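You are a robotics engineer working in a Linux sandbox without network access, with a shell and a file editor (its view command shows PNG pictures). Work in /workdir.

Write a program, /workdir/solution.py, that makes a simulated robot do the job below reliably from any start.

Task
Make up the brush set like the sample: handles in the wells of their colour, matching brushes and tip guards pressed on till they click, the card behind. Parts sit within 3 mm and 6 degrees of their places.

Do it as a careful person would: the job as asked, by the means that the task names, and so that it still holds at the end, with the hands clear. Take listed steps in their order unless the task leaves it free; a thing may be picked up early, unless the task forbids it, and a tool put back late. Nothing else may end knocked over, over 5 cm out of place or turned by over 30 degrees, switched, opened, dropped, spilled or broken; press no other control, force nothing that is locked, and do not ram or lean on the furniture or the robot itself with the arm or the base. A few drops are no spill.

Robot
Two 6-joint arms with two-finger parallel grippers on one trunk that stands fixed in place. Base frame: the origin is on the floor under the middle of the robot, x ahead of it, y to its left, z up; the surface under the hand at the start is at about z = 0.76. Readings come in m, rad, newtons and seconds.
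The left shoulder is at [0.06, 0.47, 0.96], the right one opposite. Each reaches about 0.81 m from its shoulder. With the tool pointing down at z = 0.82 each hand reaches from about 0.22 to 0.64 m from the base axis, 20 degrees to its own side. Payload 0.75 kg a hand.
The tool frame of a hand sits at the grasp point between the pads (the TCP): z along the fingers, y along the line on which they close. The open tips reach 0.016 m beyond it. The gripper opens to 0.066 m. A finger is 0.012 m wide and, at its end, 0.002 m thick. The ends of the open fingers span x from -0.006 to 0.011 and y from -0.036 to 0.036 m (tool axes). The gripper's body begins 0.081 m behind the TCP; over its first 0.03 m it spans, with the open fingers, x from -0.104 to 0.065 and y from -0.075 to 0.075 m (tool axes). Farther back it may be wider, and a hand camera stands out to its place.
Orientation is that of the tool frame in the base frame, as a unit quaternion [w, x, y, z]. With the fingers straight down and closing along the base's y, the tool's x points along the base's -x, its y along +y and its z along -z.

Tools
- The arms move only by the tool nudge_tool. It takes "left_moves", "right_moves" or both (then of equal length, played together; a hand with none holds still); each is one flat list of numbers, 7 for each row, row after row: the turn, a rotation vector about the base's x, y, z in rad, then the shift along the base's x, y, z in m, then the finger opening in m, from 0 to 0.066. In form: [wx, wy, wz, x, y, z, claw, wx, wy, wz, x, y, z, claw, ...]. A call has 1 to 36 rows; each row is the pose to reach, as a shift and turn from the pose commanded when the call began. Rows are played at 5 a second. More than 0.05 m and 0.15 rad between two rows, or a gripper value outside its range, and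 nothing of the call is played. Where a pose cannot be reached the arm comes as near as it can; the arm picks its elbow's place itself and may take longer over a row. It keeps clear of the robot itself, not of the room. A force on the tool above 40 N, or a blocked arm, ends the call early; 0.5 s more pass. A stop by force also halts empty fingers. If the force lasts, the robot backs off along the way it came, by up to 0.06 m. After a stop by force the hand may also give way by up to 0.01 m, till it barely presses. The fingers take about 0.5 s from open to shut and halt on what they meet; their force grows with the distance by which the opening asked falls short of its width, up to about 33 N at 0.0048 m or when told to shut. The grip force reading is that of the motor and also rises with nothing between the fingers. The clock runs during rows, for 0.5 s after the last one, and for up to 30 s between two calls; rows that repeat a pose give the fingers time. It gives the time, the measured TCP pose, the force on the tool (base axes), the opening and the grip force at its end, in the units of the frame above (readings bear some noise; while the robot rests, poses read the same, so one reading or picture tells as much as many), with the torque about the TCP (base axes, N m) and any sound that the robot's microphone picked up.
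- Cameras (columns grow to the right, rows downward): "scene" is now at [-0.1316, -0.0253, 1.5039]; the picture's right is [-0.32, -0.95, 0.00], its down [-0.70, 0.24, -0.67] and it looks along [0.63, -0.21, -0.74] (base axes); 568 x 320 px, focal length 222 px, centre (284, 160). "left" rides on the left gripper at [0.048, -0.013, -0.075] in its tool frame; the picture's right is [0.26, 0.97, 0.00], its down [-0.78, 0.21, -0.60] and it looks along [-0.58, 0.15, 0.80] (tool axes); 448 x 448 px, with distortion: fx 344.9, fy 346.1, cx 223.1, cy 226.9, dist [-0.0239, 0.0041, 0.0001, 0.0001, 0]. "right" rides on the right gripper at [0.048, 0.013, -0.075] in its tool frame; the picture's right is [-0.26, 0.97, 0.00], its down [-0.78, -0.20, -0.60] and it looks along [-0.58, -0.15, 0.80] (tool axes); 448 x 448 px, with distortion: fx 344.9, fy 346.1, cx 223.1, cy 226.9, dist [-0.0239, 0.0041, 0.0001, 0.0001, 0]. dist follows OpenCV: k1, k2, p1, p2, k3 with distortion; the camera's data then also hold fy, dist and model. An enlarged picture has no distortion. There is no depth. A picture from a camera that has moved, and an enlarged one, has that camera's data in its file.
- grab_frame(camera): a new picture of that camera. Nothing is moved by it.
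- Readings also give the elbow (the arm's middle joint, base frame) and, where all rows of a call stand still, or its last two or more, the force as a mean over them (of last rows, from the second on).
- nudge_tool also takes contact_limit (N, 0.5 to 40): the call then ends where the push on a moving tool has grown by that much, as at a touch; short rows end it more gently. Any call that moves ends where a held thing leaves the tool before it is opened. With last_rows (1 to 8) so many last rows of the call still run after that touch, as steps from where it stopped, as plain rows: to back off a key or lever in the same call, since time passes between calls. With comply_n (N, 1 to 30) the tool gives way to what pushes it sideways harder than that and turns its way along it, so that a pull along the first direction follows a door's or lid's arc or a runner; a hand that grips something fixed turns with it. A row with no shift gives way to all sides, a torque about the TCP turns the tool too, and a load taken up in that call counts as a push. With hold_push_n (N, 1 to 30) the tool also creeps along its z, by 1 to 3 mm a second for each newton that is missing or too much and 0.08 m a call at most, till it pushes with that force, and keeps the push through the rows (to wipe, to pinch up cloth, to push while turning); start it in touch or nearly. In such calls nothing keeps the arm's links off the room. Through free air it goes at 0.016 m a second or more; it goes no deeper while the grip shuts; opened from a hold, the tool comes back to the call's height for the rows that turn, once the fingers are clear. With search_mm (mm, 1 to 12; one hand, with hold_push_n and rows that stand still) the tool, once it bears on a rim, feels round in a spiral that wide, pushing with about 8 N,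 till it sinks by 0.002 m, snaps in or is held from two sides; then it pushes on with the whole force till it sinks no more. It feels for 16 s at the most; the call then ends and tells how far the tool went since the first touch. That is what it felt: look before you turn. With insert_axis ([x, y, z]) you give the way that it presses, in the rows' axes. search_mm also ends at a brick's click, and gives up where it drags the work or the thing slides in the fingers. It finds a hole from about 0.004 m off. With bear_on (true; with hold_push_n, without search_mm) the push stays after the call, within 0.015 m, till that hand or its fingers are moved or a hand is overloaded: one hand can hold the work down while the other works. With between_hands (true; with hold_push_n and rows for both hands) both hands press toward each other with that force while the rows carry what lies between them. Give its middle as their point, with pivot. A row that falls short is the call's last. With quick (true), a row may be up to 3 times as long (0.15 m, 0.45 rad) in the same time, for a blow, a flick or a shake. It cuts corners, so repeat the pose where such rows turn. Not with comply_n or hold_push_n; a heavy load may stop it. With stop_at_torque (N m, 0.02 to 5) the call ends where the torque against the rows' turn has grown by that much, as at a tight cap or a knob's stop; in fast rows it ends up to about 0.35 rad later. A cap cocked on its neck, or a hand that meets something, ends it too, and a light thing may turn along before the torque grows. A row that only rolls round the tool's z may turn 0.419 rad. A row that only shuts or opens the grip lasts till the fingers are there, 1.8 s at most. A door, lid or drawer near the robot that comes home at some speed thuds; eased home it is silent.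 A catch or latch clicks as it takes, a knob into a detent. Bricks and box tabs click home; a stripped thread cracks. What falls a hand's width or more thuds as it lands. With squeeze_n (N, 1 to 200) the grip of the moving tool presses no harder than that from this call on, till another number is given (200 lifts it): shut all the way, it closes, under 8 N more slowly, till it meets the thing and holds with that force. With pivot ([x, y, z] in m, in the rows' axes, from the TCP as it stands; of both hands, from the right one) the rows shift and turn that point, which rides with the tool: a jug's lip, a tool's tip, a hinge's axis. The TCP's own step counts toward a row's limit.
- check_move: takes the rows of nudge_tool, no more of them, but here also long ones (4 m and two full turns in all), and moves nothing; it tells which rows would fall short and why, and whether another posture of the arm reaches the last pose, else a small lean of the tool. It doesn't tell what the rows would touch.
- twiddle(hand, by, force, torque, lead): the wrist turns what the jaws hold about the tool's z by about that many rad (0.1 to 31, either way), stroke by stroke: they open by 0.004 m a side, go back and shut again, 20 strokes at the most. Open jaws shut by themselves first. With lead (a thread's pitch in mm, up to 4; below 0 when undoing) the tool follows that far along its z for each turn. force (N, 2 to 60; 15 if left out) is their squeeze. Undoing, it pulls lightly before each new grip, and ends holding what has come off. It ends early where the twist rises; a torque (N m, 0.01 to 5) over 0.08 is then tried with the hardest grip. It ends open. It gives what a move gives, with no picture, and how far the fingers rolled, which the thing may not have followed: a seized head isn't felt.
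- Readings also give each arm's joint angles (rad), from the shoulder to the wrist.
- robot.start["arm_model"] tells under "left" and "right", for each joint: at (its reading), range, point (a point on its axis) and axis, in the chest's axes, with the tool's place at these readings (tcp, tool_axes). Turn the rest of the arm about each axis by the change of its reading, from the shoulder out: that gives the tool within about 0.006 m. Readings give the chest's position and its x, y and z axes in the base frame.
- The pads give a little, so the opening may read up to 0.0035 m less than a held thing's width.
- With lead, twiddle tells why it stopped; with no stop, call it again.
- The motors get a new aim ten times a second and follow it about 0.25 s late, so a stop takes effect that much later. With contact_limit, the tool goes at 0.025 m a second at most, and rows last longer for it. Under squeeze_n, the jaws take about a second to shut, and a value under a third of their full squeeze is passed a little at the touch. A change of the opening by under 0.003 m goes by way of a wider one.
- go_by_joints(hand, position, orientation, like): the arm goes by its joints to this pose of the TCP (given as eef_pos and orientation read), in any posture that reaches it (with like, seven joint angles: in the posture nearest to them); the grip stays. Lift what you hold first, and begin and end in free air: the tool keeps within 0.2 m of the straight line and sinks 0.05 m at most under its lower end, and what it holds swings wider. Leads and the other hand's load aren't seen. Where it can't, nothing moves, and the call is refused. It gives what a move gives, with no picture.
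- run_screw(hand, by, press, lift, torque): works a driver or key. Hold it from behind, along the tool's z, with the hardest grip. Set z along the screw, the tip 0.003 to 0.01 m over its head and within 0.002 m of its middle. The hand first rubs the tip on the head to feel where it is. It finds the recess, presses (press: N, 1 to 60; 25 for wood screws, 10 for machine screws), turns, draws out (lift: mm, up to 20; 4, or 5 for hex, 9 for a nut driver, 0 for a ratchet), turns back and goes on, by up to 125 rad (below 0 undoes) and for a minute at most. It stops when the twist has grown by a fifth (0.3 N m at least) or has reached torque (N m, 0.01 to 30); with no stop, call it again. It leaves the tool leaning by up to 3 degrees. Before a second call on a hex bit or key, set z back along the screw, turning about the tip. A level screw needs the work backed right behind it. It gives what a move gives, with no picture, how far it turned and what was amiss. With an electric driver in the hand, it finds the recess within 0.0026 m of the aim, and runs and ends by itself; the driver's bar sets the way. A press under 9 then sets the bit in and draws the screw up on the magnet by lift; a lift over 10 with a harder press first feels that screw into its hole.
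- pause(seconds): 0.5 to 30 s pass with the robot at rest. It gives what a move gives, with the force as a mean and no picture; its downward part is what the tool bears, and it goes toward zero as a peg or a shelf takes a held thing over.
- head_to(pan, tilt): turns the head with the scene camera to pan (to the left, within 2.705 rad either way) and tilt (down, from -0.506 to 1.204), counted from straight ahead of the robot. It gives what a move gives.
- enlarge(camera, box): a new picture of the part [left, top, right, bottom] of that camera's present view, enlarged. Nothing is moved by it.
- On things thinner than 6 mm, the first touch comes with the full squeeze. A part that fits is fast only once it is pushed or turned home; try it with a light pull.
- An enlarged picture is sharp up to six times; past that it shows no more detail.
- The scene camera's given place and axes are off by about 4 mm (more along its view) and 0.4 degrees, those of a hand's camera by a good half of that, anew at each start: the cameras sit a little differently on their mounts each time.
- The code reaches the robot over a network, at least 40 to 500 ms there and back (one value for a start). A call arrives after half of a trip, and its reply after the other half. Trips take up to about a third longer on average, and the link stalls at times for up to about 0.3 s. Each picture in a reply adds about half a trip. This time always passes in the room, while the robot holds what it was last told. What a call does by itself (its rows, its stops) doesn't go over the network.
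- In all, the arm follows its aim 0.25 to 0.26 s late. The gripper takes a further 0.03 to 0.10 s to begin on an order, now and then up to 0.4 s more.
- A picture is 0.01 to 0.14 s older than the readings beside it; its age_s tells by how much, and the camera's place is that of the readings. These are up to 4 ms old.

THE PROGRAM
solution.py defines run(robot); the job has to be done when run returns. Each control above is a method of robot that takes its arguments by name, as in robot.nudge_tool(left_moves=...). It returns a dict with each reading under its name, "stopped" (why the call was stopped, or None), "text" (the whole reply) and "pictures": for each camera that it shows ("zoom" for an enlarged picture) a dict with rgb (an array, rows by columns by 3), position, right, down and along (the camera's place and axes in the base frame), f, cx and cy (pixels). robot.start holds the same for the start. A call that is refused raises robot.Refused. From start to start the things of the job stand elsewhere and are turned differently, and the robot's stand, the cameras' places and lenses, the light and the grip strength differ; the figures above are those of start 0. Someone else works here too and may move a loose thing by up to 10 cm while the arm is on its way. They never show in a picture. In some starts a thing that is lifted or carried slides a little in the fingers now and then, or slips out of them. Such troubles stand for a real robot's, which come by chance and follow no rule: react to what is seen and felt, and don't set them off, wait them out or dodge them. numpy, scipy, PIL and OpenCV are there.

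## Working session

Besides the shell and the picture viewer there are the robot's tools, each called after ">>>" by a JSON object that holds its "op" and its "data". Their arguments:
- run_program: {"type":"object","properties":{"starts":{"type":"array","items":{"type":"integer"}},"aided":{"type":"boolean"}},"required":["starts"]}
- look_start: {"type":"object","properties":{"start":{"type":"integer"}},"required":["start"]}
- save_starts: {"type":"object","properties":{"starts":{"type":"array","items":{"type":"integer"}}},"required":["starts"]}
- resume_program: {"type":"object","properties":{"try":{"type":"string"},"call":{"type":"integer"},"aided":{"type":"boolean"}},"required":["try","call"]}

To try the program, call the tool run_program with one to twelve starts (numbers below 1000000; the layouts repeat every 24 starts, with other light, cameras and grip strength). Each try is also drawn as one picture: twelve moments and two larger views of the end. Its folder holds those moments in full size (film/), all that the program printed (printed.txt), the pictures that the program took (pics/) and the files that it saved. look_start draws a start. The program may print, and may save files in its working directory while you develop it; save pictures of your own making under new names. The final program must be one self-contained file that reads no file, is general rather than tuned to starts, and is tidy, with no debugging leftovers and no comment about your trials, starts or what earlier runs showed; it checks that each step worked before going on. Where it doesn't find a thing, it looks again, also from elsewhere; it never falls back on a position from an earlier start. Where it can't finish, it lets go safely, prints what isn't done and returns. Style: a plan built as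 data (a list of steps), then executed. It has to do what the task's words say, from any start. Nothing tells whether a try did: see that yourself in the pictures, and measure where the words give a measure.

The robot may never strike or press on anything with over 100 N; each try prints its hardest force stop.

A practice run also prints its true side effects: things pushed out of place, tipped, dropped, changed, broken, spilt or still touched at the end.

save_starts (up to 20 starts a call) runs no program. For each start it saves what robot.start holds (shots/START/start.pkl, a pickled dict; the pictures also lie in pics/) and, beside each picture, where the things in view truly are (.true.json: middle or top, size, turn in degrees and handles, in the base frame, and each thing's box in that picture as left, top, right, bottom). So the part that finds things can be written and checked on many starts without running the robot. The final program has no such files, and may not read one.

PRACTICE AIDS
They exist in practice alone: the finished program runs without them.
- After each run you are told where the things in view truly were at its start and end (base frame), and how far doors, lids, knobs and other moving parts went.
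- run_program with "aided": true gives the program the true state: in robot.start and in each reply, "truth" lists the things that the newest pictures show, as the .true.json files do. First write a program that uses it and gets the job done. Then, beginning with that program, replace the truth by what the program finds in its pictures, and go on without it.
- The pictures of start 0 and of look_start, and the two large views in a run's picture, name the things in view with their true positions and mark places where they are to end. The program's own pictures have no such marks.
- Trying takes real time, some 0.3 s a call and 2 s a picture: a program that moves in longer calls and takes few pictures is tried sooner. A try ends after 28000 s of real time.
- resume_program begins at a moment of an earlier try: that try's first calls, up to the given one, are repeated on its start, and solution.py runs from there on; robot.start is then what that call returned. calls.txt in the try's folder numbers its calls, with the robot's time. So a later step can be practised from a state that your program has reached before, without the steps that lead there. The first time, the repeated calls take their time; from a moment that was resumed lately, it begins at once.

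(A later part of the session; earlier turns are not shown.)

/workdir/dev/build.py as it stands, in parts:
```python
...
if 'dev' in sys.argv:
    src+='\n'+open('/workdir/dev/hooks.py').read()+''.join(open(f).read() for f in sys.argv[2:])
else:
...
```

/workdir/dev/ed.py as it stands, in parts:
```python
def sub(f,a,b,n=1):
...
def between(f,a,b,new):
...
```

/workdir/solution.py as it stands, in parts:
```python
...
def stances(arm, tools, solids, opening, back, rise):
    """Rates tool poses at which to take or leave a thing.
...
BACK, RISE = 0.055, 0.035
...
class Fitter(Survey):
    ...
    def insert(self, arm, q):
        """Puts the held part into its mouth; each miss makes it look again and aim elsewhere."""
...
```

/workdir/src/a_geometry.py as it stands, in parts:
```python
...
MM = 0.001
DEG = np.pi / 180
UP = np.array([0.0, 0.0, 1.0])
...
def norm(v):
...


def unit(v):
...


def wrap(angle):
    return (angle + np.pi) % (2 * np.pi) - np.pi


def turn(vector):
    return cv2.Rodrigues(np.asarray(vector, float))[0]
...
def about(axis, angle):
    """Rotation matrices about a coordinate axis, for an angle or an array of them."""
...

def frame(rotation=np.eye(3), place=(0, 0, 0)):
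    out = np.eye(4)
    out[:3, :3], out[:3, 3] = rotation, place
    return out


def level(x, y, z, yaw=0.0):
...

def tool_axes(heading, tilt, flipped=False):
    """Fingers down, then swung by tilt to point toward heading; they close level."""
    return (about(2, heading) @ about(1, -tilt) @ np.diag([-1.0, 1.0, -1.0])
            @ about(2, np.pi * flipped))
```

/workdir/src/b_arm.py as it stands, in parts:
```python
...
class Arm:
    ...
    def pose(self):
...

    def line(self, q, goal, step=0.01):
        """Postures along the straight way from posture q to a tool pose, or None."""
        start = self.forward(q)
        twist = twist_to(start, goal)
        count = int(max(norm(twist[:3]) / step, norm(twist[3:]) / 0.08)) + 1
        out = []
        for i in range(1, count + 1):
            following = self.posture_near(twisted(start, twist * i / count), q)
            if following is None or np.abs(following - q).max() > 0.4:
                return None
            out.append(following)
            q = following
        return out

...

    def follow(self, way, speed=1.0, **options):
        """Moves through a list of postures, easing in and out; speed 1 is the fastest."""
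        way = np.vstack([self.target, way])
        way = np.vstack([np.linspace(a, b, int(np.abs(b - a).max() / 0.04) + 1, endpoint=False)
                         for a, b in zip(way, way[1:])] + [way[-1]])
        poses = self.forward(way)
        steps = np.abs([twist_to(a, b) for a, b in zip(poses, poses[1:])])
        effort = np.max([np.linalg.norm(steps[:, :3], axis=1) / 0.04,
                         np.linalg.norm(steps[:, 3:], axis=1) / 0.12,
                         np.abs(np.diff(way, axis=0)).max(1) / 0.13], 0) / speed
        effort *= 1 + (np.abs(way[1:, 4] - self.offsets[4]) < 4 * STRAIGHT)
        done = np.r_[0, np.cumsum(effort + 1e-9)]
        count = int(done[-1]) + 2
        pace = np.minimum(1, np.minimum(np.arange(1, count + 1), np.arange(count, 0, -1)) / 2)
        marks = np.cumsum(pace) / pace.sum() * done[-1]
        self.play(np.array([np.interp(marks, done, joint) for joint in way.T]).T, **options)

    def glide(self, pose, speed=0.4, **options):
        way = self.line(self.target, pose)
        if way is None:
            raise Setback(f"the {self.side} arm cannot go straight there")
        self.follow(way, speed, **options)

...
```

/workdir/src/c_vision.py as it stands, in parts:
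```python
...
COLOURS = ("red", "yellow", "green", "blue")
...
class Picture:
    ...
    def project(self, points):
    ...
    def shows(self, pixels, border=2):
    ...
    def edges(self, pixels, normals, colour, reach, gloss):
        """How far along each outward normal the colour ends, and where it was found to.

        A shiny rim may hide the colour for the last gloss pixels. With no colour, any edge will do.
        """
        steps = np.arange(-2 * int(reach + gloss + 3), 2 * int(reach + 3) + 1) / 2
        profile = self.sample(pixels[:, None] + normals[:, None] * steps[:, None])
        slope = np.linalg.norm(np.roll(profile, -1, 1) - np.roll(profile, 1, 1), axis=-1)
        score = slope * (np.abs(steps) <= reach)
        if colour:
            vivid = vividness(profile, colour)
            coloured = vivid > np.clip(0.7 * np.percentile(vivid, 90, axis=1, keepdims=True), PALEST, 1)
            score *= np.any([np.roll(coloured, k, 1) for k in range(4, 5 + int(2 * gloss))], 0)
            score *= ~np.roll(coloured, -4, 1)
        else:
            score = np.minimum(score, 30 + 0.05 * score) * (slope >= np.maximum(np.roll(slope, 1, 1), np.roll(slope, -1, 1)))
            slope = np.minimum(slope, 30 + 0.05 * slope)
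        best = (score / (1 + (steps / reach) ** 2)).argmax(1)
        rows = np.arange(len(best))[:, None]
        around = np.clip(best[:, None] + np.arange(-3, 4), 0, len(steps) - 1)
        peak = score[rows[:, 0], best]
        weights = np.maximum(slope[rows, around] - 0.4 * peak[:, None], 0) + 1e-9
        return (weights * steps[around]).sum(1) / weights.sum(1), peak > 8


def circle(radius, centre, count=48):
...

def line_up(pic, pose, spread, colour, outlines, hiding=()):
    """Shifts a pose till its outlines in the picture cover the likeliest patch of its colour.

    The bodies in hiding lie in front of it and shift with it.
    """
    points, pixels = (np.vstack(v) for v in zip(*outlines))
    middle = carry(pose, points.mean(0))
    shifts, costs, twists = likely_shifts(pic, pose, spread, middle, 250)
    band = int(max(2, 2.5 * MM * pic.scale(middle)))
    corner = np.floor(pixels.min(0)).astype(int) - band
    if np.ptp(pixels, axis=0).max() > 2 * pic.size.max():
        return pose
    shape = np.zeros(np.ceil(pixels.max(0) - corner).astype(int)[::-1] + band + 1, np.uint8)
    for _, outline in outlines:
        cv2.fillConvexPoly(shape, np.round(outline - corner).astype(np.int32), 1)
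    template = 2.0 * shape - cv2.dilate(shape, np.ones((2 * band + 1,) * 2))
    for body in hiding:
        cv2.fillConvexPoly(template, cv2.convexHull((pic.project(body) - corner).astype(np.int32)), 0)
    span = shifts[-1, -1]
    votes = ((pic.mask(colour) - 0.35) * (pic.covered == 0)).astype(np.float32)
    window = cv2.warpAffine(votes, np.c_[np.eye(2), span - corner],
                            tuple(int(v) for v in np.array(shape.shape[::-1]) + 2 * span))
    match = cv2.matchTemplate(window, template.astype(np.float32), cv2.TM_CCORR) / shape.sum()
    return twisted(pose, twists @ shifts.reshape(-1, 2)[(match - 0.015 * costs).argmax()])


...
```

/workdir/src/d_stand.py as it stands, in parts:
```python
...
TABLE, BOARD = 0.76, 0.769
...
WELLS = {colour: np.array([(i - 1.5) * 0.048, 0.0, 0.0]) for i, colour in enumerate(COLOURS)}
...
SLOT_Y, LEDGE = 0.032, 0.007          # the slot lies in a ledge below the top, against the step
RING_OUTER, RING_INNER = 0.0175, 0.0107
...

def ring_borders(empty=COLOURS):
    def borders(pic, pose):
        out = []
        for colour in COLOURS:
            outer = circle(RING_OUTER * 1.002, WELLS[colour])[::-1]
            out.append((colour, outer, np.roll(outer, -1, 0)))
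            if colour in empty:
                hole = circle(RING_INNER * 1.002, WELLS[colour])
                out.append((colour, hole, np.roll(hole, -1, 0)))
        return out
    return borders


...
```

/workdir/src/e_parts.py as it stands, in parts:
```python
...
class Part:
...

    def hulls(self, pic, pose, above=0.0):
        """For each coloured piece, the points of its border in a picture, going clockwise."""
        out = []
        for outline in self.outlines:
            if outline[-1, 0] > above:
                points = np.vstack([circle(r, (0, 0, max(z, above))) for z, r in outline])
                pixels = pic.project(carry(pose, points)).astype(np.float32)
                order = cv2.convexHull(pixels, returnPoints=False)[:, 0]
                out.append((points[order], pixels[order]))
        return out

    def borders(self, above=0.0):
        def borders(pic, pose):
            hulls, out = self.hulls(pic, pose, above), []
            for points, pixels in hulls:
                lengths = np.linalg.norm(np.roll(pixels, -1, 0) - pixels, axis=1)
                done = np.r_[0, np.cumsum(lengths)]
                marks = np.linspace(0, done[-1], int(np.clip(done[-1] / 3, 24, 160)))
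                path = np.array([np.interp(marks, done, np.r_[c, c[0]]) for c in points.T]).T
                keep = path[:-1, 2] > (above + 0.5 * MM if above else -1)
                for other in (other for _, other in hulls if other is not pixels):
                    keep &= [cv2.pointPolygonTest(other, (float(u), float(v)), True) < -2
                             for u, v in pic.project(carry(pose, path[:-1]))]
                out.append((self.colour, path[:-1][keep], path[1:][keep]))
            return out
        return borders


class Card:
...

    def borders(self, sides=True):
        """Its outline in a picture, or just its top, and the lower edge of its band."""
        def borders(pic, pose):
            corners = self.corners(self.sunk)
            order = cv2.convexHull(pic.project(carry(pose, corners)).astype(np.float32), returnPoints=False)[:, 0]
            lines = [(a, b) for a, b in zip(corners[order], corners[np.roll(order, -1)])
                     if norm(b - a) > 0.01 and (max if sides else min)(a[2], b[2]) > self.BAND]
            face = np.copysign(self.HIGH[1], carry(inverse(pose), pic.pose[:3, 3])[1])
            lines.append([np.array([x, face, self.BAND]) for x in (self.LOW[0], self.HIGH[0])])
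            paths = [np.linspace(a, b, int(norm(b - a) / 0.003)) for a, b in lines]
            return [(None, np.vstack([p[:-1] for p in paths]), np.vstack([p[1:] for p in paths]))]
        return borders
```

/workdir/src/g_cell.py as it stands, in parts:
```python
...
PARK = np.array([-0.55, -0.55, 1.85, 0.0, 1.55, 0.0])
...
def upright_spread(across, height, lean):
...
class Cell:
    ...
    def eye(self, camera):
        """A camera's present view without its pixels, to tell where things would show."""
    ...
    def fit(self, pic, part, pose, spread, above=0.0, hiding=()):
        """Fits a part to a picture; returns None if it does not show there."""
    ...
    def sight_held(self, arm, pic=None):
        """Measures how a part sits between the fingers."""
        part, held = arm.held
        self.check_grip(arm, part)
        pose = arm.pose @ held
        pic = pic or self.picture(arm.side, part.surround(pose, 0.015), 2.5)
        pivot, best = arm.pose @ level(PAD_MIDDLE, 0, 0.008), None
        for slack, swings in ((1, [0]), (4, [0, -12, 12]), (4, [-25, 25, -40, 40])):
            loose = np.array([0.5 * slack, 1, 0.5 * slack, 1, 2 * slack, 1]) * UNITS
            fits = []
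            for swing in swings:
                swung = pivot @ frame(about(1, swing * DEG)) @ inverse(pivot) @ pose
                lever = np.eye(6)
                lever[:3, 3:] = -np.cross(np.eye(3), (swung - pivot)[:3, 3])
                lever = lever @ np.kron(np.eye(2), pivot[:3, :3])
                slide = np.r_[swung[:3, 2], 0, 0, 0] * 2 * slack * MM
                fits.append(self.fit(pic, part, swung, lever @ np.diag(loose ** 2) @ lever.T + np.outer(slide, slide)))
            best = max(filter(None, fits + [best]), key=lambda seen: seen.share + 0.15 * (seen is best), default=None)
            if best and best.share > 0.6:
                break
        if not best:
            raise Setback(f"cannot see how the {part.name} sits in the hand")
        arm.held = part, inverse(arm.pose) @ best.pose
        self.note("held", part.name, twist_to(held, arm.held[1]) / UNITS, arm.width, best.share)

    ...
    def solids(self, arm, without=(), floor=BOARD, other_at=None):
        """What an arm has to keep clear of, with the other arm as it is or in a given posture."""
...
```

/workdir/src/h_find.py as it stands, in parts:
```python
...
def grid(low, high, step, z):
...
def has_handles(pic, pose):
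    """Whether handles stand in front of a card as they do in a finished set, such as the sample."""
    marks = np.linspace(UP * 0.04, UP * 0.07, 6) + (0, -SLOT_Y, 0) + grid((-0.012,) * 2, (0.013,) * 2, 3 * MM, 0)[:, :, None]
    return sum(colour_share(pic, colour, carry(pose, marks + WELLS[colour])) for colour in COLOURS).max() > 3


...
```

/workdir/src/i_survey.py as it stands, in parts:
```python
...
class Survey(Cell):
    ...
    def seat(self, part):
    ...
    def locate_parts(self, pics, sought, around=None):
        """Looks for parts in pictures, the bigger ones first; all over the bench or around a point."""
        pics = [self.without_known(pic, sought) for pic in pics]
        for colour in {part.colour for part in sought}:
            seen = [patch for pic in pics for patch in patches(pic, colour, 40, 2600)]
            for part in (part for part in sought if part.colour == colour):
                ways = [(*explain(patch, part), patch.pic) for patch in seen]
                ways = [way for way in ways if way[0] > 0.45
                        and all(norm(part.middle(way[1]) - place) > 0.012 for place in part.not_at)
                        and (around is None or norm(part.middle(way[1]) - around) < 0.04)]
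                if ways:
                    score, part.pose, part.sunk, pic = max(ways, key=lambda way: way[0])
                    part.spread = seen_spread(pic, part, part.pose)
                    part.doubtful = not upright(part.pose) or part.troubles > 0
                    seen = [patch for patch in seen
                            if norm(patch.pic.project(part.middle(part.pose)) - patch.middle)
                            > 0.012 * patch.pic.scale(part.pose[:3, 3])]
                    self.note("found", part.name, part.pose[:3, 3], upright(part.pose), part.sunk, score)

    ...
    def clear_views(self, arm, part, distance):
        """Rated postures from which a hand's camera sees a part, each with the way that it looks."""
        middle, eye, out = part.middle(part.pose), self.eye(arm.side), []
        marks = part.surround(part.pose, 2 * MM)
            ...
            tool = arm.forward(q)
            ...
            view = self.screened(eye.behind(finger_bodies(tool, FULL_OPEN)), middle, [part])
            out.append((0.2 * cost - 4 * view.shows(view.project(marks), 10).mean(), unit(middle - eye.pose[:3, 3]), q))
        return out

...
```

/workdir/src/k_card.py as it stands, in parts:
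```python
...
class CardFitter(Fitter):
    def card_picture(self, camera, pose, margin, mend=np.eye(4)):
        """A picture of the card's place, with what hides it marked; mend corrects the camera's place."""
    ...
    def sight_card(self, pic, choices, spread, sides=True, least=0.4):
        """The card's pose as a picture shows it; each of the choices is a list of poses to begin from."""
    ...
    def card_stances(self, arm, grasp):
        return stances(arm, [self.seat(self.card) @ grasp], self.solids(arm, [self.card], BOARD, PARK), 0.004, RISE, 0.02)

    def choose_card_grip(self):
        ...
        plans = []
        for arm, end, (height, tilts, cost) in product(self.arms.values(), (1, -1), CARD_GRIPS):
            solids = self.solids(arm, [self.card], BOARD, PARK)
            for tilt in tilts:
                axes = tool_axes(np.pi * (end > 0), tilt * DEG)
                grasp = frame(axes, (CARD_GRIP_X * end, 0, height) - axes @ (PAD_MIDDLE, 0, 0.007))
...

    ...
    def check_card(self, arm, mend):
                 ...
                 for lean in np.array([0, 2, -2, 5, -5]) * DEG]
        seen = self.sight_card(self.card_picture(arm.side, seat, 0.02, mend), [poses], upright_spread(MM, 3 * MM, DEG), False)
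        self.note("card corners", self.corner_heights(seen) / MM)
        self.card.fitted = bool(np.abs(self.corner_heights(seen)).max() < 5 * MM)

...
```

```bash
cd /workdir && cat > /tmp/e1.py <<'E'
import sys; sys.path.insert(0,'/workdir/dev')
from ed import *
sub('src/a_geometry.py','''def wrap(angle):
    return (angle + np.pi) % (2 * np.pi) - np.pi


''','')
sub('src/a_geometry.py','def frame(rotation=np.eye(3), place','def frame(rotation, place')
between('src/a_geometry.py','def tool_axes(',None,'''def tool_axes(heading, tilt):
    """Fingers down, then swung by tilt to point toward heading; they close level."""
    return about(2, heading) @ about(1, -tilt) @ np.diag([-1.0, 1.0, -1.0])
''')
sub('src/b_arm.py','def line(self, q, goal, step=0.01):','def line(self, q, goal):')
sub('src/b_arm.py','norm(twist[:3]) / step,','norm(twist[:3]) / 0.01,')
sub('src/b_arm.py','def follow(self, way, speed=1.0,','def follow(self, way, speed,')
sub('src/b_arm.py','def glide(self, pose, speed=0.4,','def glide(self, pose, speed,')
sub('src/c_vision.py','''            score = np.minimum(score, 30 + 0.05 * score) * (slope >= np.maximum(np.roll(slope, 1, 1), np.roll(slope, -1, 1)))
            slope = np.minimum(slope, 30 + 0.05 * slope)
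''','''            crest = slope >= np.maximum(np.roll(slope, 1, 1), np.roll(slope, -1, 1))
            score, slope = (np.minimum(v, 30 + 0.05 * v) for v in (score * crest, slope))
''')
sub('src/c_vision.py','outlines, hiding=()):','outlines, hiding):')
sub('src/d_stand.py','''def ring_borders(empty=COLOURS):
    def borders(pic, pose):
        out = []
        for colour in COLOURS:
            outer = circle(RING_OUTER * 1.002, WELLS[colour])[::-1]
            out.append((colour, outer, np.roll(outer, -1, 0)))
            if colour in empty:
                hole = circle(RING_INNER * 1.002, WELLS[colour])
                out.append((colour, hole, np.roll(hole, -1, 0)))
        return out
    return borders
''','''def ring_borders(empty=COLOURS):
    """The borders of the rings round the wells; only an empty well shows the inner one."""
    rims = [(colour, circle(RING_OUTER * 1.002, WELLS[colour])[::-1]) for colour in COLOURS]
    rims += [(colour, circle(RING_INNER * 1.002, WELLS[colour])) for colour in empty]
    return lambda *_: [(colour, rim, np.roll(rim, -1, 0)) for colour, rim in rims]
''')
sub('src/e_parts.py','def hulls(self, pic, pose, above=0.0):','def hulls(self, pic, pose, above):')
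sub('src/e_parts.py','def borders(self, above=0.0):','def borders(self, above):')
sub('src/e_parts.py','def borders(self, sides=True):','def borders(self, sides):')
sub('src/g_cell.py','''                fits.append(self.fit(pic, part, swung, lever @ np.diag(loose ** 2) @ lever.T + np.outer(slide, slide)))
''','''                spread = lever @ np.diag(loose ** 2) @ lever.T + np.outer(slide, slide)
                fits.append(self.fit(pic, part, swung, spread))
''')
sub('src/h_find.py','''    marks = np.linspace(UP * 0.04, UP * 0.07, 6) + (0, -SLOT_Y, 0) + grid((-0.012,) * 2, (0.013,) * 2, 3 * MM, 0)[:, :, None]
''','''    shifts = grid((-0.012,) * 2, (0.013,) * 2, 3 * MM, 0)[:, :, None]
    marks = np.linspace(UP * 0.04, UP * 0.07, 6) + (0, -SLOT_Y, 0) + shifts
''')
sub('src/i_survey.py','''            out.append((0.2 * cost - 4 * view.shows(view.project(marks), 10).mean(), unit(middle - eye.pose[:3, 3]), q))
''','''            shown = view.shows(view.project(marks), 10).mean()
            out.append((0.2 * cost - 4 * shown, unit(middle - eye.pose[:3, 3]), q))
''')
sub('src/i_survey.py','score, part.pose, part.sunk, pic = max(ways, key=lambda way: way[0])','_, part.pose, part.sunk, pic = max(ways, key=lambda way: way[0])')
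sub('src/i_survey.py','part.sunk, score)','part.sunk, max(way[0] for way in ways))')
sub('src/k_card.py','''        return stances(arm, [self.seat(self.card) @ grasp], self.solids(arm, [self.card], BOARD, PARK), 0.004, RISE, 0.02)
''','''        solids = self.solids(arm, [self.card], BOARD, PARK)
        return stances(arm, [self.seat(self.card) @ grasp], solids, 0.004, RISE, 0.02)
''')
sub('src/k_card.py','''        seen = self.sight_card(self.card_picture(arm.side, seat, 0.02, mend), [poses], upright_spread(MM, 3 * MM, DEG), False)
''','''        pic = self.card_picture(arm.side, seat, 0.02, mend)
        seen = self.sight_card(pic, [poses], upright_spread(MM, 3 * MM, DEG), False)
''')
E
python3 /tmp/e1.py && python3 dev/build.py && python3 dev/lint.py; awk 'length>118{print FILENAME": "FNR": "length}' solution.py; grep -n "Part(" solution.py; grep -n "note(\|state(\|drawn(\|trace(\|# dev" solution.py; grep -n "class Link" -A22 solution.py; grep -n "class Cell" -A25 solution.py
```

```text
2397 lines
unused def run 2376
default never overridden __init__ outlines
1040:        self.parts = {(kind, colour): Part(kind, colour) for kind in OUTLINES for colour in COLOURS}
1168:        return Part("handle", colour, STEM[:1 + self.parts["brush", colour].fitted])
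1913:                rated.append((np.sqrt(np.trace(after)) / MM + 0.1 * cost + 0.03 * norm(q - watcher.target)
1976:            post = self.watch_post(arm, spread, shunned) if np.trace(spread) > (0.9 * MM) ** 2 else None
344:class Link:
345-    """The robot, with its newest readings."""
346-
347-    def __init__(self, robot):
348-        self.robot, self.start, self.reply = robot, robot.start, robot.start
349-        self.clicks = 0
350-
351-    def call(self, name, **arguments):
352-        try:
353-            reply = getattr(self.robot, name)(**arguments)
354-        except self.robot.Refused as refusal:
355-            raise Setback(f"{name} was refused: {refusal}") from None
356-        if "left_eef_pos" in reply:
357-            self.reply = reply
358-        self.clicks += any(f"heard: {sound}" in reply["text"] for sound in ("snap", "click"))
359-        return reply
360-
361-
362-# ---------------------------------------------------------------- pictures
363-
364-COLOURS = ("red", "yellow", "green", "blue")
365-PALEST = 0.35          # the least vividness that a glossy surface has
366-
1034:class Cell:
1035-    """What is known of the work place, and the means to look and to move in it."""
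1036-
1037-    def __init__(self, robot):
1038-        self.link = Link(robot)
1039-        self.arms = {side: Arm(self.link, side) for side in ("right", "left")}
1040-        self.parts = {(kind, colour): Part(kind, colour) for kind in OUTLINES for colour in COLOURS}
1041-        self.card = self.parts["card", None] = Card()
1042-        self.stand = None
1043-        self.sockets = []
1044-        self.clutter = None          # how far ahead the bench's other things begin
1045-        self.calibrated = False
1046-        self.at_work = None          # the part that is being worked on
1047-        self.scene_error = np.zeros(6)
1048-        self.scene_pose = None
1049-
1050-    # -- pictures
1051-
1052-    def eye(self, camera):
1053-        """A camera's present view without its pixels, to tell where things would show."""
1054-        pose = self.scene_pose if camera == "scene" else self.arms[camera].pose @ self.arms[camera].mount
1055-        return Picture(self.link.start["pictures"][camera], pose)
1056-
1057-    def picture(self, camera, around=None, most=4.0):
1058-        """A new picture, enlarged around the given points if there are any."""
1059-        if around is None:
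```

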